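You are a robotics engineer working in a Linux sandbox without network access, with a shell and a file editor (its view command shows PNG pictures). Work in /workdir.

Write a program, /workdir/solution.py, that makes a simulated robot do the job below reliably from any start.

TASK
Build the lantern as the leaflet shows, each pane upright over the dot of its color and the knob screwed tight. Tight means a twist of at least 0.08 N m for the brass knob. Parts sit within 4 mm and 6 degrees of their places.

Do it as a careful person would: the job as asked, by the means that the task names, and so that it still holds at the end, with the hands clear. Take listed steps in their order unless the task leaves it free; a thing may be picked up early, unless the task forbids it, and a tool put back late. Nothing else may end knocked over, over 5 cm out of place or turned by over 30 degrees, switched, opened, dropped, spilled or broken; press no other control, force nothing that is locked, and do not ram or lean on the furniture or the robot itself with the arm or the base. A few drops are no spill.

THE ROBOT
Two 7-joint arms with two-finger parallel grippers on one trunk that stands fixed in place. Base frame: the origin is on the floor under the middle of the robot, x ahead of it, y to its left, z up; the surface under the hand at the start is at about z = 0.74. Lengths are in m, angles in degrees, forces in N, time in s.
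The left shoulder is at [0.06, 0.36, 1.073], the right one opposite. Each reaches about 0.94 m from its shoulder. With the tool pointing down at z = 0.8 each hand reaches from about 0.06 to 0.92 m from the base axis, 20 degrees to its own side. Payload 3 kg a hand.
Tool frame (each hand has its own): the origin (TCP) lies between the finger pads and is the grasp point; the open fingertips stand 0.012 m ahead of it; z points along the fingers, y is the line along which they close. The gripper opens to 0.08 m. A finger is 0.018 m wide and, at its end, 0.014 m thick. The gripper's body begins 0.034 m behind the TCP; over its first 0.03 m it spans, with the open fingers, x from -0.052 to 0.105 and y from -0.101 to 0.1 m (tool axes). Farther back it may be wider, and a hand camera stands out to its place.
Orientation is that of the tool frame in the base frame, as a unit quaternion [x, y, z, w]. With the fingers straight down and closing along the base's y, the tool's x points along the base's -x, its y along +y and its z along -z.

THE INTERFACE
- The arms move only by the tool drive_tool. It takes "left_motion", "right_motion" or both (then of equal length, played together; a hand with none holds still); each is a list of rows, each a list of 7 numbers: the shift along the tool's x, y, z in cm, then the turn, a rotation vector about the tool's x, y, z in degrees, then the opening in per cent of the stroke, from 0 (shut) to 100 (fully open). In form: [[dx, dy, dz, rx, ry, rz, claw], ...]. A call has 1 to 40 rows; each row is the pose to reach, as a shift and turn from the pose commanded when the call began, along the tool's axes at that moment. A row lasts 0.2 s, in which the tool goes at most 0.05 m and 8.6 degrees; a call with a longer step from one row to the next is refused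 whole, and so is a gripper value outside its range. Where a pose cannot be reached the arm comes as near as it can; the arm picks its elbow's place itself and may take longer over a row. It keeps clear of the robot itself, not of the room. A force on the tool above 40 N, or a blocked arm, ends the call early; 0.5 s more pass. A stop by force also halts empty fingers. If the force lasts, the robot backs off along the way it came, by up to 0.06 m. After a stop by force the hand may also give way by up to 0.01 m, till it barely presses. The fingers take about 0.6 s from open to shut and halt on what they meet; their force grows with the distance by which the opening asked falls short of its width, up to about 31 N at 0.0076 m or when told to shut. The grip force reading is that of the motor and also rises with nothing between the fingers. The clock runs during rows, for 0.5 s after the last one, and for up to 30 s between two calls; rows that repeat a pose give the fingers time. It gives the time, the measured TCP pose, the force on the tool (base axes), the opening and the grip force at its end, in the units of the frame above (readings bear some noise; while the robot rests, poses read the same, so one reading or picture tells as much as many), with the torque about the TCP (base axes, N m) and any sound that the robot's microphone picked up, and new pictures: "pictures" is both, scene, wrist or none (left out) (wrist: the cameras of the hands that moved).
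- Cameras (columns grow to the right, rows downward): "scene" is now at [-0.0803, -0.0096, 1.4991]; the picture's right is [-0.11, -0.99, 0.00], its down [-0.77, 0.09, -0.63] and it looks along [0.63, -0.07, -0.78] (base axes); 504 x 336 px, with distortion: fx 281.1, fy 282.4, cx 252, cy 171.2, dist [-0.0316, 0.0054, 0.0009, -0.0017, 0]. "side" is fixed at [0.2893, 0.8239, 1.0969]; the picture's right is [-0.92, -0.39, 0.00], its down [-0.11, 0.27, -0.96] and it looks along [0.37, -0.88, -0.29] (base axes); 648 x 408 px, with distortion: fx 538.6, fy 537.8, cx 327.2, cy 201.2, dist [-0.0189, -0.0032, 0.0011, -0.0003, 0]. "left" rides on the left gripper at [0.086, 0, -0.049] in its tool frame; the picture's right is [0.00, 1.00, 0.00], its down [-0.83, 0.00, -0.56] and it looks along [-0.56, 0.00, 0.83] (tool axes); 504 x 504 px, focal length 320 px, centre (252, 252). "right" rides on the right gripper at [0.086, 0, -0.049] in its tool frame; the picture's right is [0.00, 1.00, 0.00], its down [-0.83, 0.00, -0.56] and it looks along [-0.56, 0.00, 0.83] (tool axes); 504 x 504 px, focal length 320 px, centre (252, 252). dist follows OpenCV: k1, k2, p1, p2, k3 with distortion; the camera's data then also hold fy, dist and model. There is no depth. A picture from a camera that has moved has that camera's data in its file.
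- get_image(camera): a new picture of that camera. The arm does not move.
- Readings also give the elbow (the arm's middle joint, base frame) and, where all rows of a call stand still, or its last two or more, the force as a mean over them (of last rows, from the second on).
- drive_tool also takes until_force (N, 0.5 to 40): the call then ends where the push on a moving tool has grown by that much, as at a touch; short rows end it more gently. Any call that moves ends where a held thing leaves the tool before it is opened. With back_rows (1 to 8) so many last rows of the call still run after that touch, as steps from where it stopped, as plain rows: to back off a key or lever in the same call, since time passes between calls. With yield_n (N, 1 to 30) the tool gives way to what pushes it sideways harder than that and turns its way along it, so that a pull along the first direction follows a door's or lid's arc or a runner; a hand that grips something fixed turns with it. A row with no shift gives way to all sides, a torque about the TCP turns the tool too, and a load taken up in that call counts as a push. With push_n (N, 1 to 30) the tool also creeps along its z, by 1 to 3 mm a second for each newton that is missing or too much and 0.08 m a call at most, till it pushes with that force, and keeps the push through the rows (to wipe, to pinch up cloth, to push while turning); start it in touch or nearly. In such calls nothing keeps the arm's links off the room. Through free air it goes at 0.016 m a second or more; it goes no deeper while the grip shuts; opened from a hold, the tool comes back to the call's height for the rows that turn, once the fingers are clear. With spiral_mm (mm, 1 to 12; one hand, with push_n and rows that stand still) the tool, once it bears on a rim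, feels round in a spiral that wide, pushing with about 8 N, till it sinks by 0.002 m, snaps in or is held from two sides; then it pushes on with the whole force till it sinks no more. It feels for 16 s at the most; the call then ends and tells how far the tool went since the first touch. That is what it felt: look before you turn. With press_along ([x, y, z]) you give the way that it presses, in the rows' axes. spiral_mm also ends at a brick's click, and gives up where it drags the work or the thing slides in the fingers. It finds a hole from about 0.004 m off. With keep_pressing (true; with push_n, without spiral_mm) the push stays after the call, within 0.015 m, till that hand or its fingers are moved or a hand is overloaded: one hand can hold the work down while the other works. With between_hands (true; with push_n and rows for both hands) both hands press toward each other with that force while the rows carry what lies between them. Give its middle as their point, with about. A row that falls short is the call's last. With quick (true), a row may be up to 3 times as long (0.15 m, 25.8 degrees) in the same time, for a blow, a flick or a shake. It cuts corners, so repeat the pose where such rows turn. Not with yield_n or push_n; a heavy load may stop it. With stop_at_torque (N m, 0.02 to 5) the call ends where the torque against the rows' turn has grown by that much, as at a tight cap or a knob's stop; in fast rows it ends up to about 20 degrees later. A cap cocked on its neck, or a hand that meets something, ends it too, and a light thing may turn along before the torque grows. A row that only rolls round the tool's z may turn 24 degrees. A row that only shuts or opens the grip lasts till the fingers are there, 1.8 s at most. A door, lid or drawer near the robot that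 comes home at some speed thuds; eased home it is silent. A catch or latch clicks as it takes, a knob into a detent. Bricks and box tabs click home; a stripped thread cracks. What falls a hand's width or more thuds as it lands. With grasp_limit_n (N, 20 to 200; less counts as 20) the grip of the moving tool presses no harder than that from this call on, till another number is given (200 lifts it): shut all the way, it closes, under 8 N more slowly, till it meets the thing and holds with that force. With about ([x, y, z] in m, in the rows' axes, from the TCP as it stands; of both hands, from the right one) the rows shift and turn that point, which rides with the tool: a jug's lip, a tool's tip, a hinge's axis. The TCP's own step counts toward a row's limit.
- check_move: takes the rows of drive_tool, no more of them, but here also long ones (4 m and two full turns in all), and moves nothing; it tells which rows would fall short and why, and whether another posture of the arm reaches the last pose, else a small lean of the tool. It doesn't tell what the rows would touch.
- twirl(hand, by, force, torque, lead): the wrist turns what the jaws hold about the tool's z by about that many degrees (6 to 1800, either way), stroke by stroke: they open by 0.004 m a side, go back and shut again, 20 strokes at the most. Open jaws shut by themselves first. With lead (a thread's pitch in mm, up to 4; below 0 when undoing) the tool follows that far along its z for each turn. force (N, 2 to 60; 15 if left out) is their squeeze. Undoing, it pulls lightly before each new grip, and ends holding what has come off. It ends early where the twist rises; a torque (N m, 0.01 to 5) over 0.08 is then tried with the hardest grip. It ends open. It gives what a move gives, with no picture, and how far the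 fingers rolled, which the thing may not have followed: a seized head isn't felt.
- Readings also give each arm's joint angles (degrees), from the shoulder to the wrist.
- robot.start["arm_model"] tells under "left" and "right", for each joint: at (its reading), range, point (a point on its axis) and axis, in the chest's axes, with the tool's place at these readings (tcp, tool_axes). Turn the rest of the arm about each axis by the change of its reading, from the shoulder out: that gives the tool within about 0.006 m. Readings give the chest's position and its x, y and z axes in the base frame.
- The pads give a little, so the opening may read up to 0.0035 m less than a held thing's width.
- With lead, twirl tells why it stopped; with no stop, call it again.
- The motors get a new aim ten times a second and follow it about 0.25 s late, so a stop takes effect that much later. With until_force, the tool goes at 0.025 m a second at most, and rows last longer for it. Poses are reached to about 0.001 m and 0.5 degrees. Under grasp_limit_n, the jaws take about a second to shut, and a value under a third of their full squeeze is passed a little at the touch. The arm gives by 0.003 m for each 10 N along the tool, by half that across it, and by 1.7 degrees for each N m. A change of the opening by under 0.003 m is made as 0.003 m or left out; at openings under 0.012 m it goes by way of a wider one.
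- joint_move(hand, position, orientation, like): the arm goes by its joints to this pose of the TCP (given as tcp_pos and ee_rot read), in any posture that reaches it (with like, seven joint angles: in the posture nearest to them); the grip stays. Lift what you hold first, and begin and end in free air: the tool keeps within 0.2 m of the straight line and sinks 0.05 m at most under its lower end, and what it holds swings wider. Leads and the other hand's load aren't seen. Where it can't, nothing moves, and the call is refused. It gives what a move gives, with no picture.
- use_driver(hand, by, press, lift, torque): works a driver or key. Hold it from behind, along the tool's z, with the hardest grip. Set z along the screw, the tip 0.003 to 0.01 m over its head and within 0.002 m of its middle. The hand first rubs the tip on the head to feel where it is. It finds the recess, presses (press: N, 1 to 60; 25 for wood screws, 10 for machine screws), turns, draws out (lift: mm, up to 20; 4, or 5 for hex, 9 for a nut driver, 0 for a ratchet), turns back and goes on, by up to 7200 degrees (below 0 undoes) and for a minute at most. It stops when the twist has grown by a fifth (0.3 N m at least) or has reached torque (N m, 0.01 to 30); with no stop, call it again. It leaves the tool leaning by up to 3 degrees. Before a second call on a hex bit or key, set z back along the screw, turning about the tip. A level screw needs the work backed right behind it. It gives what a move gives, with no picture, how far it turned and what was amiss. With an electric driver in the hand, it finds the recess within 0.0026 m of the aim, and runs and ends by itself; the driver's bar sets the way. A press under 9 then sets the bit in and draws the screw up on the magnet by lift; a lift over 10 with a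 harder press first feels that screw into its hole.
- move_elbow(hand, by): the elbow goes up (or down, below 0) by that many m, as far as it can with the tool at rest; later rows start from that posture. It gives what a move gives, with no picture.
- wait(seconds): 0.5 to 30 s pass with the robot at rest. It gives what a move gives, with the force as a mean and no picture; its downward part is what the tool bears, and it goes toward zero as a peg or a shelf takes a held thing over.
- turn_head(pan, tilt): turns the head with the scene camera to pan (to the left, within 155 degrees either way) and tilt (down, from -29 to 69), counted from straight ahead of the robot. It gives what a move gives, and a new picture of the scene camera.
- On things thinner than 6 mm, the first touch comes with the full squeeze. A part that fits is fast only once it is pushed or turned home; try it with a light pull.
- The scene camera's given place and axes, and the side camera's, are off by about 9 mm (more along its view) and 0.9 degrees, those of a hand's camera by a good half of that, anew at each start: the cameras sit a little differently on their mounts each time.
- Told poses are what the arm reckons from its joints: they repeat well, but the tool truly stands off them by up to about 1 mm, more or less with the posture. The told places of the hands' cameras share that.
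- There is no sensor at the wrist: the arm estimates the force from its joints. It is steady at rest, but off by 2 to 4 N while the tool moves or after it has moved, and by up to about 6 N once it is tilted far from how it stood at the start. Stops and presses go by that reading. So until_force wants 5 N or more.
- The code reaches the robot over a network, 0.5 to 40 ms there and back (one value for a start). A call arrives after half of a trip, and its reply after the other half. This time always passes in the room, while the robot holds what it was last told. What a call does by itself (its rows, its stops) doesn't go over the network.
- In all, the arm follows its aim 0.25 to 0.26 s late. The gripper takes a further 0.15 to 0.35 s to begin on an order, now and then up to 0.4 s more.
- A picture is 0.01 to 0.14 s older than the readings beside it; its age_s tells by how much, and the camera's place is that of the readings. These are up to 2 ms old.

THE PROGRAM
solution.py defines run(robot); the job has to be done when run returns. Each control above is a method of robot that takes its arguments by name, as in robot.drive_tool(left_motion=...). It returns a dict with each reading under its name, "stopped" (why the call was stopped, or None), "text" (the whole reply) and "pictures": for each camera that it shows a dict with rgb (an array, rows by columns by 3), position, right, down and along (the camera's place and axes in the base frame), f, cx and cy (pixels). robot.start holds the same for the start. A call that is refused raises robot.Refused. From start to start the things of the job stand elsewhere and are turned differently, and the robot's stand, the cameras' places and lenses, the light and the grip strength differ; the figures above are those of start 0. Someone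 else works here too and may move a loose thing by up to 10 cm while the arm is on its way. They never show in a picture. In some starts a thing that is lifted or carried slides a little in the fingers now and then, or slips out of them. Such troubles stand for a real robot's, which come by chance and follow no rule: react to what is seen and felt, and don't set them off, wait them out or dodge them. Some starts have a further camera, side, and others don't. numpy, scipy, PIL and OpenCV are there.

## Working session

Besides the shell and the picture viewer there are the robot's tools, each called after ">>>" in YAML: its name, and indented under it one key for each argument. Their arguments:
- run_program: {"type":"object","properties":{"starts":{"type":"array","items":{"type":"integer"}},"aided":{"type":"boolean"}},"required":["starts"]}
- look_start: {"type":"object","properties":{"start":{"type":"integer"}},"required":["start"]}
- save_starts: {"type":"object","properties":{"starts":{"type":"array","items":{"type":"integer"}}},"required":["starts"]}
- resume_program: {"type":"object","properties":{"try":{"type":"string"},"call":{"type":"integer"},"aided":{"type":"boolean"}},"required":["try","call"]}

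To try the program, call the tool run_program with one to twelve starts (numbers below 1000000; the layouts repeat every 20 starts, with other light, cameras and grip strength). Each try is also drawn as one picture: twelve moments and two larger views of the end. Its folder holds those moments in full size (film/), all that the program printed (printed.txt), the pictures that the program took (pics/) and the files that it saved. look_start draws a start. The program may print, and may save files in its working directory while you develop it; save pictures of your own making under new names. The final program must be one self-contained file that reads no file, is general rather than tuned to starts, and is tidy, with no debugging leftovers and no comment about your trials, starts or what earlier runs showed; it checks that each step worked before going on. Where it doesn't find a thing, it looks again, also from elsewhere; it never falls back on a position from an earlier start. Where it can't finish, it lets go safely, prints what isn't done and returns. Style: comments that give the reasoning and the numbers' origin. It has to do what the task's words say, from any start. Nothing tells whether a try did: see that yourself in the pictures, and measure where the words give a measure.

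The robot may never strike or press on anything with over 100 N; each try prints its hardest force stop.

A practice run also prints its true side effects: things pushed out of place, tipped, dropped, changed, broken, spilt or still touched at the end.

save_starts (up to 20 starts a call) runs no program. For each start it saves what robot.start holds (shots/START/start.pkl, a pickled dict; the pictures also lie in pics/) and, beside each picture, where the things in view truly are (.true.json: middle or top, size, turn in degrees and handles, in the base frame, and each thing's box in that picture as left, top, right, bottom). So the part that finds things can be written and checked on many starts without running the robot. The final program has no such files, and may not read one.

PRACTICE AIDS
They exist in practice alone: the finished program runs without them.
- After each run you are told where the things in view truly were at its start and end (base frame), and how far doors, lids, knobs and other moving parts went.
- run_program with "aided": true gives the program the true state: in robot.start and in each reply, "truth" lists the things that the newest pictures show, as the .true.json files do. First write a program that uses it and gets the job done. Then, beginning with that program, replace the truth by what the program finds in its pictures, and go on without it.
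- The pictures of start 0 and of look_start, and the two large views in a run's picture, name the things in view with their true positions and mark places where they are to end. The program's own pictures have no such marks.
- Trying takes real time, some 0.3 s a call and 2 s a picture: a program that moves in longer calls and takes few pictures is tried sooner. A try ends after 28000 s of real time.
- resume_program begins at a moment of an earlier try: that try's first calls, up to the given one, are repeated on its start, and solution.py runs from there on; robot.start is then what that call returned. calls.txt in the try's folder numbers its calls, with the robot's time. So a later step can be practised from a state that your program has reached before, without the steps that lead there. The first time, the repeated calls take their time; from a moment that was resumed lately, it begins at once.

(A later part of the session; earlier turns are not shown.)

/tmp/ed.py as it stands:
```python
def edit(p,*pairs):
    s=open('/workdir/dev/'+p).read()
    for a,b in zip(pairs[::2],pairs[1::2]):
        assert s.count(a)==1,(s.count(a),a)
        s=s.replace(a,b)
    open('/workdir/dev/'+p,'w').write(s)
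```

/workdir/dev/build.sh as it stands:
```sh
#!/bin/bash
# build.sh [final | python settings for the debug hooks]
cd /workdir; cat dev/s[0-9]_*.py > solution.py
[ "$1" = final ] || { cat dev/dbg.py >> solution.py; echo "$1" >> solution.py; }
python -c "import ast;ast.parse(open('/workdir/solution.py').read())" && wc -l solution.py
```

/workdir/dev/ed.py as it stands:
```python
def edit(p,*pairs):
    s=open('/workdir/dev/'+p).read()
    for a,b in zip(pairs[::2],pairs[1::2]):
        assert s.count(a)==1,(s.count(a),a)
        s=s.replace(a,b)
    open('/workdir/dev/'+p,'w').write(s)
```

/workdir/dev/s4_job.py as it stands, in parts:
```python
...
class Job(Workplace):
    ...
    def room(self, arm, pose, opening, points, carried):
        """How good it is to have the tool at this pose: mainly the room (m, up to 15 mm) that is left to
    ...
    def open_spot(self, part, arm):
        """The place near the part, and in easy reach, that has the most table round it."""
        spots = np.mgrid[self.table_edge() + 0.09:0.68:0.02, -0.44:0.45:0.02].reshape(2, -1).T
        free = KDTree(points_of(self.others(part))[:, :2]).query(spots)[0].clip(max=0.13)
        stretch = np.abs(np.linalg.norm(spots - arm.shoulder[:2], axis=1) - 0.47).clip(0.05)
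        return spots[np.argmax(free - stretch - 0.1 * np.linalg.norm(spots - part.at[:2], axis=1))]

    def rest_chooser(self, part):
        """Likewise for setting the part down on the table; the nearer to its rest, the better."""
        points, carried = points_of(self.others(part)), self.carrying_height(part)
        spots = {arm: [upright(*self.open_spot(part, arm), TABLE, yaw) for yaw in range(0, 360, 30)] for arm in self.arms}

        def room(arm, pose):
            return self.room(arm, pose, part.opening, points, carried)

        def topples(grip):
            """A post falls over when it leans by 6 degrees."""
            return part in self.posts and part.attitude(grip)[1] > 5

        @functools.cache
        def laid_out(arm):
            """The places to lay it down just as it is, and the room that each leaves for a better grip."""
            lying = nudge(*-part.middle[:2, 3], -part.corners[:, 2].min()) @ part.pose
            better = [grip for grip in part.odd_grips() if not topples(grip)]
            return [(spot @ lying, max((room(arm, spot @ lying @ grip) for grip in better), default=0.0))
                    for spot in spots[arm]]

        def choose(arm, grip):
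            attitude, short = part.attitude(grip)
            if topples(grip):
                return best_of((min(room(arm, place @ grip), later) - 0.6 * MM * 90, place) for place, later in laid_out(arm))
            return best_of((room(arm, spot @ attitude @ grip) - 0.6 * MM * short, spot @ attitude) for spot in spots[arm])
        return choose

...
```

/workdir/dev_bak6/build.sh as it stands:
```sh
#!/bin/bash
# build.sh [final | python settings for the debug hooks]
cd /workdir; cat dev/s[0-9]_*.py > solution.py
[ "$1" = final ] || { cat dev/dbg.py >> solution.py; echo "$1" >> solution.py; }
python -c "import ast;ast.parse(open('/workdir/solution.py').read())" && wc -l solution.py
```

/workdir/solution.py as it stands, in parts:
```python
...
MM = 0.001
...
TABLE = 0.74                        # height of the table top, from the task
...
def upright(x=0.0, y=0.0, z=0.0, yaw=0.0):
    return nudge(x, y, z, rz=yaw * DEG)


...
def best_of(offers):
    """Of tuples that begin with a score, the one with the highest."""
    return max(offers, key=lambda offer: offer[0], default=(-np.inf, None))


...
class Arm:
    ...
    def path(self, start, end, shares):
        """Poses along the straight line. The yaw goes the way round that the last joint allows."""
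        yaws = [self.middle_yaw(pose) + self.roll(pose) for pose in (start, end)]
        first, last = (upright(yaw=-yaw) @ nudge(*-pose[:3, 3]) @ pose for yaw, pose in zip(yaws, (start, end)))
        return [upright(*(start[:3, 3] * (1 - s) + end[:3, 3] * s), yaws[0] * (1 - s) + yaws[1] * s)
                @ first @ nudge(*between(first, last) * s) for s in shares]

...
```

```bash
cd /workdir && python - <<'E'
import sys; sys.path.insert(0,'dev')
from ed import edit
edit('dev/s4_job.py',
'''        spots = {arm: [upright(*self.open_spot(part, arm), TABLE, yaw) for yaw in range(0, 360, 30)] for arm in self.arms}
''','''        spots = {arm: [upright(*self.open_spot(part, arm), TABLE, yaw) for yaw in range(0, 360, 30)]
                 for arm in self.arms}
''',
'''                return best_of((min(room(arm, place @ grip), later) - 0.6 * MM * 90, place) for place, later in laid_out(arm))
            return best_of((room(arm, spot @ attitude @ grip) - 0.6 * MM * short, spot @ attitude) for spot in spots[arm])
''','''                offers, short = [(min(room(arm, place @ grip), later), place) for place, later in laid_out(arm)], 90
            else:
                offers = [(room(arm, spot @ attitude @ grip), spot @ attitude) for spot in spots[arm]]
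            most, place = best_of(offers)
            return most - 0.6 * MM * short, place
''')
E
dev/build.sh final && awk 'length>120 {print FILENAME": "FNR": "length}' solution.py; sed -n 1495,1530p solution.py
```

```text
2070 solution.py
solution.py: 1501: 122
solution.py: 1521: 126
solution.py: 1522: 122
        stretch = np.abs(np.linalg.norm(spots - arm.shoulder[:2], axis=1) - 0.47).clip(0.05)
        return spots[np.argmax(free - stretch - 0.1 * np.linalg.norm(spots - part.at[:2], axis=1))]

    def rest_chooser(self, part):
        """Likewise for setting the part down on the table; the nearer to its rest, the better."""
        points, carried = points_of(self.others(part)), self.carrying_height(part)
        spots = {arm: [upright(*self.open_spot(part, arm), TABLE, yaw) for yaw in range(0, 360, 30)] for arm in self.arms}

        def room(arm, pose):
            return self.room(arm, pose, part.opening, points, carried)

        def topples(grip):
            """A post falls over when it leans by 6 degrees."""
            return part in self.posts and part.attitude(grip)[1] > 5

        @functools.cache
        def laid_out(arm):
            """The places to lay it down just as it is, and the room that each leaves for a better grip."""
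            lying = nudge(*-part.middle[:2, 3], -part.corners[:, 2].min()) @ part.pose
            better = [grip for grip in part.odd_grips() if not topples(grip)]
            return [(spot @ lying, max((room(arm, spot @ lying @ grip) for grip in better), default=0.0))
                    for spot in spots[arm]]

        def choose(arm, grip):
            attitude, short = part.attitude(grip)
            if topples(grip):
                return best_of((min(room(arm, place @ grip), later) - 0.6 * MM * 90, place) for place, later in laid_out(arm))
            return best_of((room(arm, spot @ attitude @ grip) - 0.6 * MM * short, spot @ attitude) for spot in spots[arm])
        return choose

    def plan(self, part, grips, choose, combine=min):
        """The arm, the grip and the chosen goal that leave the most room both where the part is taken
        and where it is put. Gives that room first; at either end it is 17 mm at best."""
        points, carried = points_of(self.others(part)), self.carrying_height(part)
        # The fingers must stay off the table, and shut on nothing but the part.
        grips = [grip for grip in grips if underside(part.pose @ grip) > TABLE + 1 * MMTraceback (most recent call last):
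  File "<stdin>", line 3, in <module>
  File "/workdir/dev/ed.py", line 2, in edit
    s=open('/workdir/dev/'+p).read()
      ~~~~^^^^^^^^^^^^^^^^^^^
FileNotFoundError: [Errno 2] No such file or directory: '/workdir/dev/dev/s4_job.py'
```

```bash
cd /workdir && python - <<'E'
import sys; sys.path.insert(0,'dev')
from ed import edit
edit('s4_job.py',
'''        spots = {arm: [upright(*self.open_spot(part, arm), TABLE, yaw) for yaw in range(0, 360, 30)] for arm in self.arms}
''','''        spots = {arm: [upright(*self.open_spot(part, arm), TABLE, yaw) for yaw in range(0, 360, 30)]
                 for arm in self.arms}
''',
'''                return best_of((min(room(arm, place @ grip), later) - 0.6 * MM * 90, place) for place, later in laid_out(arm))
            return best_of((room(arm, spot @ attitude @ grip) - 0.6 * MM * short, spot @ attitude) for spot in spots[arm])
''','''                offers, short = [(min(room(arm, place @ grip), later), place) for place, later in laid_out(arm)], 90
            else:
                offers = [(room(arm, spot @ attitude @ grip), spot @ attitude) for spot in spots[arm]]
            most, place = best_of(offers)
            return most - 0.6 * MM * short, place
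''')
E
dev/build.sh final && awk 'length>120 {print FILENAME": "FNR": "length}' solution.py; grep -n "_P\b\|INJECT\|dbg" solution.py | head; cp solution.py final_071.py.bak
```

```text
2074 solution.py
```

>>> run_program:
  starts: [200,201,202,203,204,205,206,207,208,209]

```text
start 200: the program ran to its end; ended at 819 s after 481 calls; force stops 0; side effects: none; picture: runs/071_start200/film.png
truly, at the start (base frame, m): lantern base middle [0.643, 0.018, 0.752], turned -62.0 degrees; brass cup middle [0.412, -0.093, 0.75], turned 155.0 degrees; battery tea light middle [0.493, 0.027, 0.763], turned -83.0 degrees; grooved post middle [0.65, 0.375, 0.807], turned -108.0 degrees; grooved post middle [0.634, 0.327, 0.807], turned 162.0 degrees; grooved post middle [0.619, 0.28, 0.807], turned -108.0 degrees; grooved post middle [0.603, 0.232, 0.807], turned 162.0 degrees; red heart pane middle [0.625, -0.19, 0.794], turned -118.0 degrees; yellow star pane middle [0.554, -0.152, 0.794], turned -118.0 degrees; green fir pane middle [0.66, -0.209, 0.794], turned -118.0 degrees; blue flower pane middle [0.589, -0.171, 0.794], turned -118.0 degrees; top frame middle [0.442, 0.209, 0.749], turned 10.0 degrees; copper roof middle [0.521, -0.434, 0.771], turned 78.0 degrees; brass knob middle [0.453, -0.338, 0.755], turned -110.0 degrees; post block middle [0.627, 0.304, 0.75], turned -108.0 degrees; pane block middle [0.607, -0.181, 0.749], turned -118.0 degrees
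truly, at the end (base frame, m): lantern base middle [0.644, 0.018, 0.752], turned -62.0 degrees; brass cup middle [0.644, 0.018, 0.768], turned 169.0 degrees; battery tea light middle [0.645, 0.018, 0.785], turned -99.0 degrees; grooved post middle [0.626, -0.045, 0.809], turned 28.0 degrees; grooved post middle [0.663, 0.08, 0.809], turned -152.0 degrees; grooved post middle [0.707, -0.001, 0.809], turned 118.0 degrees; grooved post middle [0.582, 0.036, 0.809], turned -62.0 degrees; red heart pane middle [0.603, -0.004, 0.813], turned -62.0 degrees; yellow star pane middle [0.665, -0.023, 0.813], turned -152.0 degrees; green fir pane middle [0.685, 0.039, 0.813], turned -62.0 degrees; blue flower pane middle [0.622, 0.058, 0.813], turned -152.0 degrees; top frame middle [0.644, 0.018, 0.872], turned 28.0 degrees; copper roof middle [0.644, 0.018, 0.904], turned 118.0 degrees; brass knob middle [0.644, 0.018, 0.941], turned -82.0 degrees; post block middle [0.627, 0.304, 0.75], turned -108.0 degrees
The lantern is built, and its knob is tight.

start 201: the program ran to its end; ended at 2665 s after 1551 calls; force stops 3, the hardest at 40 N; side effects: none; picture: runs/071_start201/film.png
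truly, at the start (base frame, m): lantern base middle [0.633, 0.012, 0.752], turned -179.0 degrees; brass cup middle [0.467, 0.076, 0.75], turned 97.0 degrees; battery tea light middle [0.456, -0.269, 0.763], turned -160.0 degrees; grooved post middle [0.687, 0.297, 0.807], turned -81.0 degrees; grooved post middle [0.694, 0.248, 0.807], turned -171.0 degrees; grooved post middle [0.702, 0.198, 0.807], turned -81.0 degrees; grooved post middle [0.709, 0.149, 0.807], turned -171.0 degrees; red heart pane middle [0.572, -0.154, 0.794], turned -106.0 degrees; yellow star pane middle [0.495, -0.132, 0.794], turned -106.0 degrees; green fir pane middle [0.611, -0.165, 0.794], turned -106.0 degrees; blue flower pane middle [0.534, -0.143, 0.794], turned -106.0 degrees; top frame middle [0.544, 0.387, 0.749], turned -64.0 degrees; copper roof middle [0.563, -0.416, 0.771], turned 148.0 degrees; brass knob middle [0.74, -0.222, 0.755], turned 60.0 degrees; pane block middle [0.553, -0.148, 0.749], turned -106.0 degrees; post block middle [0.698, 0.223, 0.75], turned -81.0 degrees
truly, at the end (base frame, m): lantern base middle [0.632, 0.012, 0.752], turned -179.0 degrees; brass cup middle [0.632, 0.013, 0.768], turned 89.0 degrees; battery tea light middle [0.632, 0.013, 0.785], turned -145.0 degrees; grooved post middle [0.586, -0.034, 0.809], turned 1.0 degrees; grooved post middle [0.679, -0.033, 0.809], turned 91.0 degrees; grooved post middle [0.585, 0.058, 0.809], turned -89.0 degrees; grooved post middle [0.678, 0.059, 0.809], turned -179.0 degrees; red heart pane middle [0.631, 0.059, 0.813], turned 0.0 degrees; yellow star pane middle [0.586, 0.013, 0.813], turned -90.0 degrees; green fir pane middle [0.632, -0.033, 0.813], turned -180.0 degrees; blue flower pane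 middle [0.678, 0.013, 0.813], turned -90.0 degrees; top frame middle [0.632, 0.013, 0.872], turned -89.0 degrees; copper roof middle [0.632, 0.013, 0.904], turned -179.0 degrees; brass knob middle [0.632, 0.013, 0.941], turned 67.0 degrees
The lantern is built, and its knob is tight.

start 202: the program ran to its end; ended at 825 s after 511 calls; force stops 0; side effects: none; picture: runs/071_start202/film.png
truly, at the start (base frame, m): lantern base middle [0.457, -0.008, 0.752], turned 41.0 degrees; brass cup middle [0.292, 0.056, 0.75], turned -4.0 degrees; battery tea light middle [0.3, -0.025, 0.763], turned -176.0 degrees; grooved post middle [0.519, 0.341, 0.807], turned -91.0 degrees; grooved post middle [0.517, 0.291, 0.807], turned 179.0 degrees; grooved post middle [0.516, 0.241, 0.807], turned -91.0 degrees; grooved post middle [0.515, 0.191, 0.807], turned 179.0 degrees; red heart pane middle [0.508, -0.314, 0.794], turned -119.0 degrees; yellow star pane middle [0.438, -0.275, 0.794], turned -119.0 degrees; green fir pane middle [0.543, -0.333, 0.794], turned -119.0 degrees; blue flower pane middle [0.473, -0.295, 0.794], turned -119.0 degrees; top frame middle [0.354, 0.339, 0.749], turned -136.0 degrees; copper roof middle [0.415, -0.541, 0.771], turned 47.0 degrees; brass knob middle [0.303, -0.168, 0.755], turned -156.0 degrees; pane block middle [0.491, -0.304, 0.749], turned -119.0 degrees; post block middle [0.517, 0.266, 0.75], turned -91.0 degrees
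truly, at the end (base frame, m): lantern base middle [0.458, -0.009, 0.752], turned 41.0 degrees; brass cup middle [0.458, -0.009, 0.768], turned 8.0 degrees; battery tea light middle [0.459, -0.009, 0.785], turned 164.0 degrees; grooved post middle [0.463, 0.055, 0.809], turned -139.0 degrees; grooved post middle [0.523, -0.014, 0.809], turned 131.0 degrees; grooved post middle [0.393, -0.005, 0.809], turned -50.0 degrees; grooved post middle [0.454, -0.074, 0.809], turned 40.0 degrees; red heart pane middle [0.488, -0.044, 0.813], turned -140.0 degrees; yellow star pane middle [0.493, 0.02, 0.813], turned -50.0 degrees; green fir pane middle [0.429, 0.026, 0.813], turned -140.0 degrees; blue flower pane middle [0.423, -0.039, 0.813], turned -50.0 degrees; top frame middle [0.458, -0.009, 0.872], turned -139.0 degrees; copper roof middle [0.459, -0.009, 0.904], turned 130.0 degrees; brass knob middle [0.459, -0.009, 0.941], turned -161.0 degrees; pane block middle [0.489, -0.303, 0.749], turned -119.0 degrees; post block middle [0.517, 0.266, 0.75], turned -91.0 degrees
The lantern is built, and its knob is tight.

start 203: the program ran to its end; ended at 799 s after 479 calls; force stops 0; side effects: none; picture: runs/071_start203/film.png
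truly, at the start (base frame, m): lantern base middle [0.563, 0.065, 0.752], turned -27.0 degrees; brass cup middle [0.432, 0.263, 0.75], turned -53.0 degrees; battery tea light middle [0.419, 0.114, 0.763], turned -11.0 degrees; grooved post middle [0.623, 0.426, 0.807], turned -63.0 degrees; grooved post middle [0.646, 0.381, 0.807], turned -153.0 degrees; grooved post middle [0.669, 0.337, 0.807], turned -63.0 degrees; grooved post middle [0.692, 0.292, 0.807], turned -153.0 degrees; red heart pane middle [0.647, -0.117, 0.794], turned -101.0 degrees; yellow star pane middle [0.569, -0.103, 0.794], turned -101.0 degrees; green fir pane middle [0.687, -0.125, 0.794], turned -101.0 degrees; blue flower pane middle [0.608, -0.11, 0.794], turned -101.0 degrees; top frame middle [0.469, 0.448, 0.749], turned -15.0 degrees; copper roof middle [0.651, -0.338, 0.771], turned 60.0 degrees; brass knob middle [0.478, -0.377, 0.755], turned -165.0 degrees; post block middle [0.658, 0.359, 0.75], turned -63.0 degrees; pane block middle [0.628, -0.114, 0.749], turned -101.0 degrees
truly, at the end (base frame, m): lantern base middle [0.564, 0.065, 0.752], turned -28.0 degrees; brass cup middle [0.564, 0.065, 0.768], turned -65.0 degrees; battery tea light middle [0.564, 0.064, 0.785], turned -8.0 degrees; grooved post middle [0.502, 0.046, 0.809], turned -28.0 degrees; grooved post middle [0.583, 0.003, 0.809], turned 62.0 degrees; grooved post middle [0.544, 0.127, 0.809], turned -118.0 degrees; grooved post middle [0.626, 0.084, 0.809], turned 152.0 degrees; red heart pane middle [0.542, 0.024, 0.813], turned -28.0 degrees; yellow star pane middle [0.604, 0.043, 0.813], turned -118.0 degrees; green fir pane middle [0.586, 0.105, 0.813], turned -28.0 degrees; blue flower pane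 middle [0.523, 0.087, 0.813], turned -118.0 degrees; top frame middle [0.564, 0.065, 0.872], turned -118.0 degrees; copper roof middle [0.564, 0.065, 0.904], turned 62.0 degrees; brass knob middle [0.564, 0.065, 0.941], turned -133.0 degrees; post block middle [0.657, 0.359, 0.75], turned -63.0 degrees
The lantern is built, and its knob is tight.

start 204: the program ran to its end; ended at 922 s after 577 calls; force stops 0; side effects: none; picture: runs/071_start204/film.png
truly, at the start (base frame, m): lantern base middle [0.51, -0.012, 0.752], turned 136.0 degrees; brass cup middle [0.296, -0.043, 0.75], turned -25.0 degrees; battery tea light middle [0.3, 0.026, 0.763], turned 100.0 degrees; grooved post middle [0.561, 0.326, 0.807], turned -88.0 degrees; grooved post middle [0.563, 0.276, 0.807], turned -178.0 degrees; grooved post middle [0.565, 0.226, 0.807], turned -88.0 degrees; grooved post middle [0.567, 0.176, 0.807], turned -178.0 degrees; red heart pane middle [0.597, -0.25, 0.794], turned -91.0 degrees; yellow star pane middle [0.517, -0.248, 0.794], turned -91.0 degrees; green fir pane middle [0.637, -0.251, 0.794], turned -91.0 degrees; blue flower pane middle [0.557, -0.249, 0.794], turned -91.0 degrees; top frame middle [0.405, 0.36, 0.749], turned -105.0 degrees; copper roof middle [0.384, -0.272, 0.771], turned 44.0 degrees; brass knob middle [0.358, 0.078, 0.755], turned 179.0 degrees; post block middle [0.564, 0.251, 0.75], turned -88.0 degrees; pane block middle [0.577, -0.25, 0.749], turned -91.0 degrees
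truly, at the end (base frame, m): lantern base middle [0.51, -0.012, 0.752], turned 136.0 degrees; brass cup middle [0.51, -0.012, 0.768], turned -54.0 degrees; battery tea light middle [0.51, -0.013, 0.785], turned 116.0 degrees; grooved post middle [0.509, 0.053, 0.809], turned -134.0 degrees; grooved post middle [0.575, -0.011, 0.809], turned 136.0 degrees; grooved post middle [0.445, -0.014, 0.809], turned -44.0 degrees; grooved post middle [0.511, -0.077, 0.809], turned 46.0 degrees; red heart pane middle [0.543, 0.021, 0.813], turned -44.0 degrees; yellow star pane middle [0.477, 0.02, 0.813], turned -135.0 degrees; green fir pane middle [0.478, -0.045, 0.813], turned -44.0 degrees; blue flower pane middle [0.544, -0.044, 0.813], turned -134.0 degrees; top frame middle [0.51, -0.012, 0.872], turned -134.0 degrees; copper roof middle [0.51, -0.012, 0.904], turned 46.0 degrees; brass knob middle [0.51, -0.012, 0.941], turned 144.0 degrees; post block middle [0.564, 0.251, 0.75], turned -88.0 degrees; pane block middle [0.577, -0.25, 0.749], turned -91.0 degrees
The lantern is built, and its knob is tight.

start 205: the program ran to its end; ended at 1020 s after 612 calls; force stops 0; side effects: none; picture: runs/071_start205/film.png
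truly, at the start (base frame, m): lantern base middle [0.655, -0.132, 0.752], turned -72.0 degrees; brass cup middle [0.641, 0.059, 0.75], turned 152.0 degrees; battery tea light middle [0.46, -0.028, 0.763], turned 149.0 degrees; grooved post middle [0.709, 0.335, 0.807], turned -93.0 degrees; grooved post middle [0.707, 0.285, 0.807], turned 177.0 degrees; grooved post middle [0.704, 0.235, 0.807], turned -93.0 degrees; grooved post middle [0.701, 0.185, 0.807], turned 177.0 degrees; red heart pane middle [0.678, -0.319, 0.794], turned -63.0 degrees; yellow star pane middle [0.607, -0.355, 0.794], turned -63.0 degrees; green fir pane middle [0.714, -0.301, 0.794], turned -63.0 degrees; blue flower pane middle [0.643, -0.337, 0.794], turned -63.0 degrees; top frame middle [0.44, 0.286, 0.749], turned -102.0 degrees; copper roof middle [0.457, -0.289, 0.771], turned -57.0 degrees; brass knob middle [0.478, -0.454, 0.755], turned 173.0 degrees; post block middle [0.705, 0.26, 0.75], turned -93.0 degrees; leaflet middle [0.896, 0.091, 0.873], turned -102.0 degrees
truly, at the end (base frame, m): lantern base middle [0.655, -0.132, 0.752], turned -72.0 degrees; brass cup middle [0.655, -0.132, 0.768], turned 139.0 degrees; battery tea light middle [0.655, -0.132, 0.785], turned 128.0 degrees; grooved post middle [0.625, -0.19, 0.809], turned 18.0 degrees; grooved post middle [0.685, -0.074, 0.809], turned -162.0 degrees; grooved post middle [0.597, -0.102, 0.809], turned -73.0 degrees; grooved post middle [0.713, -0.162, 0.809], turned 107.0 degrees; red heart pane middle [0.611, -0.146, 0.813], turned -73.0 degrees; yellow star pane middle [0.668, -0.176, 0.813], turned -163.0 degrees; green fir pane middle [0.699, -0.119, 0.813], turned -73.0 degrees; blue flower pane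 middle [0.641, -0.088, 0.813], turned -163.0 degrees; top frame middle [0.655, -0.132, 0.872], turned -73.0 degrees; copper roof middle [0.655, -0.133, 0.904], turned 18.0 degrees; brass knob middle [0.655, -0.133, 0.941], turned -155.0 degrees
The lantern is built, and its knob is tight.

start 206: the program ran to its end; ended at 889 s after 548 calls; force stops 0; side effects: none; picture: runs/071_start206/film.png
truly, at the start (base frame, m): lantern base middle [0.545, 0.019, 0.752], turned -68.0 degrees; brass cup middle [0.401, 0.098, 0.75], turned -25.0 degrees; battery tea light middle [0.398, -0.05, 0.763], turned 51.0 degrees; grooved post middle [0.614, 0.365, 0.807], turned -92.0 degrees; grooved post middle [0.612, 0.315, 0.807], turned 178.0 degrees; grooved post middle [0.61, 0.265, 0.807], turned -92.0 degrees; grooved post middle [0.608, 0.215, 0.807], turned 178.0 degrees; red heart pane middle [0.624, -0.284, 0.794], turned -101.0 degrees; yellow star pane middle [0.545, -0.268, 0.794], turned -101.0 degrees; green fir pane middle [0.663, -0.291, 0.794], turned -101.0 degrees; blue flower pane middle [0.585, -0.276, 0.794], turned -101.0 degrees; top frame middle [0.458, 0.244, 0.749], turned 49.0 degrees; copper roof middle [0.407, -0.239, 0.771], turned -97.0 degrees; brass knob middle [0.59, -0.142, 0.755], turned -135.0 degrees; pane block middle [0.604, -0.28, 0.749], turned -101.0 degrees; post block middle [0.611, 0.29, 0.75], turned -92.0 degrees
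truly, at the end (base frame, m): lantern base middle [0.546, 0.019, 0.752], turned -73.0 degrees; brass cup middle [0.547, 0.019, 0.768], turned -53.0 degrees; battery tea light middle [0.546, 0.019, 0.785], turned 37.0 degrees; grooved post middle [0.516, -0.039, 0.809], turned 16.0 degrees; grooved post middle [0.604, -0.012, 0.809], turned 106.0 degrees; grooved post middle [0.489, 0.049, 0.809], turned -74.0 degrees; grooved post middle [0.577, 0.076, 0.809], turned -163.0 degrees; red heart pane middle [0.502, 0.006, 0.813], turned -73.0 degrees; yellow star pane middle [0.56, -0.025, 0.813], turned -163.0 degrees; green fir pane middle [0.591, 0.032, 0.813], turned -73.0 degrees; blue flower pane middle [0.534, 0.063, 0.813], turned -164.0 degrees; top frame middle [0.546, 0.018, 0.872], turned 17.0 degrees; copper roof middle [0.547, 0.019, 0.904], turned -74.0 degrees; brass knob middle [0.547, 0.019, 0.941], turned -149.0 degrees; post block middle [0.611, 0.29, 0.75], turned -92.0 degrees; pane block middle [0.604, -0.28, 0.749], turned -101.0 degrees
The lantern is built, and its knob is tight.

start 207: the program ran to its end; ended at 838 s after 500 calls; force stops 0; side effects: none; picture: runs/071_start207/film.png
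truly, at the start (base frame, m): lantern base middle [0.667, -0.11, 0.752], turned -5.0 degrees; brass cup middle [0.462, -0.082, 0.75], turned -144.0 degrees; battery tea light middle [0.434, -0.19, 0.763], turned -9.0 degrees; grooved post middle [0.764, 0.196, 0.807], turned -115.0 degrees; grooved post middle [0.744, 0.151, 0.807], turned 155.0 degrees; grooved post middle [0.723, 0.105, 0.807], turned -115.0 degrees; grooved post middle [0.702, 0.06, 0.807], turned 155.0 degrees; red heart pane middle [0.712, -0.38, 0.794], turned -87.0 degrees; yellow star pane middle [0.632, -0.384, 0.794], turned -87.0 degrees; green fir pane middle [0.752, -0.378, 0.794], turned -87.0 degrees; blue flower pane middle [0.672, -0.382, 0.794], turned -87.0 degrees; top frame middle [0.478, 0.212, 0.749], turned -93.0 degrees; copper roof middle [0.476, -0.534, 0.771], turned -35.0 degrees; brass knob middle [0.428, -0.367, 0.755], turned 11.0 degrees; post block middle [0.733, 0.128, 0.75], turned -115.0 degrees; pane block middle [0.692, -0.381, 0.749], turned -87.0 degrees
truly, at the end (base frame, m): lantern base middle [0.667, -0.112, 0.752], turned -4.0 degrees; brass cup middle [0.667, -0.111, 0.768], turned -179.0 degrees; battery tea light middle [0.668, -0.111, 0.785], turned -13.0 degrees; grooved post middle [0.624, -0.063, 0.809], turned -94.0 degrees; grooved post middle [0.618, -0.155, 0.809], turned -4.0 degrees; grooved post middle [0.716, -0.069, 0.809], turned 176.0 degrees; grooved post middle [0.71, -0.16, 0.809], turned 86.0 degrees; red heart pane middle [0.664, -0.157, 0.813], turned 176.0 degrees; yellow star pane middle [0.713, -0.115, 0.813], turned -94.0 degrees; green fir pane middle [0.67, -0.066, 0.813], turned 177.0 degrees; blue flower pane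 middle [0.621, -0.108, 0.813], turned -94.0 degrees; top frame middle [0.667, -0.112, 0.872], turned -94.0 degrees; copper roof middle [0.667, -0.112, 0.904], turned -3.0 degrees; brass knob middle [0.667, -0.112, 0.941], turned 38.0 degrees
The lantern is built, and its knob is tight.

start 208: the program ran to its end; ended at 825 s after 493 calls; force stops 0; side effects: none; picture: runs/071_start208/film.png
truly, at the start (base frame, m): lantern base middle [0.541, 0.1, 0.752], turned -30.0 degrees; brass cup middle [0.382, 0.178, 0.75], turned 78.0 degrees; battery tea light middle [0.348, 0.071, 0.763], turned 5.0 degrees; grooved post middle [0.616, 0.407, 0.807], turned -84.0 degrees; grooved post middle [0.621, 0.358, 0.807], turned -174.0 degrees; grooved post middle [0.626, 0.308, 0.807], turned -84.0 degrees; grooved post middle [0.631, 0.258, 0.807], turned -174.0 degrees; red heart pane middle [0.601, -0.225, 0.794], turned -88.0 degrees; yellow star pane middle [0.521, -0.227, 0.794], turned -88.0 degrees; green fir pane middle [0.641, -0.223, 0.794], turned -88.0 degrees; blue flower pane middle [0.561, -0.226, 0.794], turned -88.0 degrees; top frame middle [0.405, 0.325, 0.749], turned -45.0 degrees; copper roof middle [0.406, -0.334, 0.771], turned 21.0 degrees; brass knob middle [0.653, -0.089, 0.755], turned -96.0 degrees; pane block middle [0.581, -0.225, 0.749], turned -88.0 degrees; leaflet middle [0.814, -0.06, 0.873], turned -91.0 degrees
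truly, at the end (base frame, m): lantern base middle [0.541, 0.098, 0.752], turned -28.0 degrees; brass cup middle [0.542, 0.098, 0.768], turned 66.0 degrees; battery tea light middle [0.542, 0.097, 0.785], turned 18.0 degrees; grooved post middle [0.479, 0.079, 0.809], turned -28.0 degrees; grooved post middle [0.561, 0.036, 0.809], turned 62.0 degrees; grooved post middle [0.522, 0.16, 0.809], turned -118.0 degrees; grooved post middle [0.604, 0.117, 0.809], turned 152.0 degrees; red heart pane middle [0.519, 0.058, 0.813], turned -28.0 degrees; yellow star pane middle [0.582, 0.076, 0.813], turned -119.0 degrees; green fir pane middle [0.562, 0.139, 0.813], turned -28.0 degrees; blue flower pane middle [0.5, 0.12, 0.813], turned -118.0 degrees; top frame middle [0.542, 0.098, 0.872], turned -28.0 degrees; copper roof middle [0.541, 0.098, 0.904], turned 62.0 degrees; brass knob middle [0.541, 0.098, 0.941], turned -4.0 degrees; post block middle [0.624, 0.333, 0.75], turned -84.0 degrees; pane block middle [0.581, -0.225, 0.749], turned -88.0 degrees
The lantern is built, and its knob is tight.

start 209: the program ran to its end; ended at 830 s after 514 calls; force stops 0; side effects: none; picture: runs/071_start209/film.png
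truly, at the start (base frame, m): lantern base middle [0.541, 0.142, 0.752], turned -3.0 degrees; brass cup middle [0.501, 0.379, 0.75], turned 0.0 degrees; battery tea light middle [0.374, 0.06, 0.763], turned -100.0 degrees; grooved post middle [0.638, 0.469, 0.807], turned -81.0 degrees; grooved post middle [0.646, 0.42, 0.807], turned -171.0 degrees; grooved post middle [0.653, 0.37, 0.807], turned -81.0 degrees; grooved post middle [0.661, 0.321, 0.807], turned -171.0 degrees; red heart pane middle [0.6, -0.13, 0.794], turned -76.0 degrees; yellow star pane middle [0.523, -0.149, 0.794], turned -76.0 degrees; green fir pane middle [0.639, -0.12, 0.794], turned -76.0 degrees; blue flower pane middle [0.561, -0.139, 0.794], turned -76.0 degrees; top frame middle [0.373, 0.344, 0.749], turned 99.0 degrees; copper roof middle [0.343, -0.242, 0.771], turned -22.0 degrees; brass knob middle [0.453, 0.019, 0.755], turned -164.0 degrees; pane block middle [0.581, -0.135, 0.749], turned -76.0 degrees; leaflet middle [0.83, 0.077, 0.873], turned -95.0 degrees
truly, at the end (base frame, m): lantern base middle [0.541, 0.14, 0.752], turned -3.0 degrees; brass cup middle [0.541, 0.14, 0.768], turned -18.0 degrees; battery tea light middle [0.542, 0.14, 0.785], turned -73.0 degrees; grooved post middle [0.493, 0.097, 0.809], turned -4.0 degrees; grooved post middle [0.585, 0.092, 0.809], turned 86.0 degrees; grooved post middle [0.498, 0.189, 0.809], turned -94.0 degrees; grooved post middle [0.59, 0.184, 0.809], turned 176.0 degrees; red heart pane middle [0.538, 0.094, 0.813], turned -4.0 degrees; yellow star pane middle [0.587, 0.137, 0.813], turned -94.0 degrees; green fir pane middle [0.545, 0.186, 0.813], turned -3.0 degrees; blue flower pane middle [0.495, 0.143, 0.813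], turned -94.0 degrees; top frame middle [0.541, 0.14, 0.872], turned 87.0 degrees; copper roof middle [0.541, 0.141, 0.904], turned -4.0 degrees; brass knob middle [0.541, 0.141, 0.941], turned -138.0 degrees; post block middle [0.65, 0.395, 0.75], turned -81.0 degrees
The lantern is built, and its knob is tight.
```

```bash
cd /workdir && ls runs/071_start201 && wc -l runs/071_start201/calls.txt && grep -n -i "stop\|left the\|thud" runs/071_start201/calls.txt | grep -v "touch" | cut -c1-220 | head -30; head -5 runs/071_start201/calls.txt | cut -c1-250; cat /tmp/last.py
```

```text
calls.txt
film
film.png
pics
printed.txt
solution.py
1551 runs/071_start201/calls.txt
1 1.3 s drive_tool
2 3.2 s drive_tool
3 4.3 s wait
4 4.3 s get_image
5 6.1 s drive_tool
import sys,glob
from PIL import Image,ImageDraw
run,n0,n1=sys.argv[1],int(sys.argv[2]),int(sys.argv[3]); S=int(sys.argv[4]) if len(sys.argv)>4 else 300; W=int(sys.argv[5]) if len(sys.argv)>5 else 6
import re
fs=[f for f in sorted(glob.glob(f'/workdir/runs/{run}/pics/*.png'),key=lambda f:int(re.search(r'/(\d+)_\w+\.png',f).group(1))) if 'left' in f or 'right' in f]
fs=fs[n0:n1 or None]
M=Image.new('RGB',(S*W,S*((len(fs)+W-1)//W)))
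for i,f in enumerate(fs):
    im=Image.open(f).convert('RGB').resize((S,S)); ImageDraw.Draw(im).text((4,4),f.split('/')[-1][:-4],fill='yellow'); M.paste(im,(S*(i%W),S*(i//W)))
M.save('/tmp/a.png')
```

View /workdir/runs/071_start201/film.png

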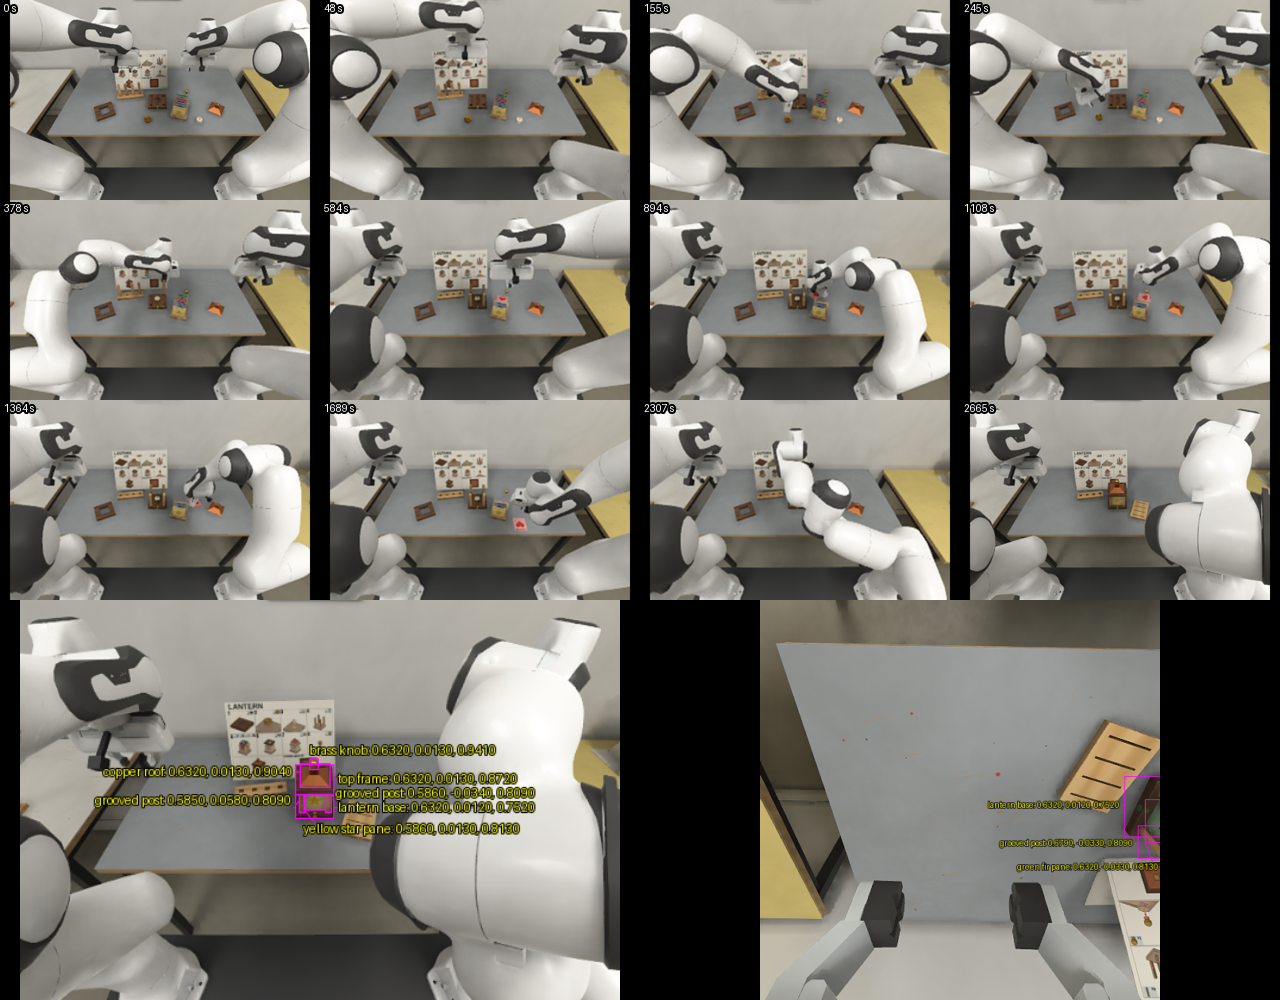

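```bash
cd /workdir && awk '{ $1=""; $2=""; $3=""; print }' runs/071_start201/calls.txt | cut -c1-100 | sort | uniq -c | sort -rn | head -20; ls runs/071_start201/pics | wc -l; for s in 200 201 202 203 204 205 206 207 208 209; do echo $s $(grep -c check_move runs/071_start$s/calls.txt) $(grep -c get_image runs/071_start$s/calls.txt); done
```

```text
    967    drive_tool
    259    wait
    259    get_image
     44    check_move
     18    joint_move
      4    twirl
526
200 0 99
201 44 259
202 0 106
203 0 98
204 0 121
205 1 122
206 0 115
207 0 102
208 0 98
209 0 109
```

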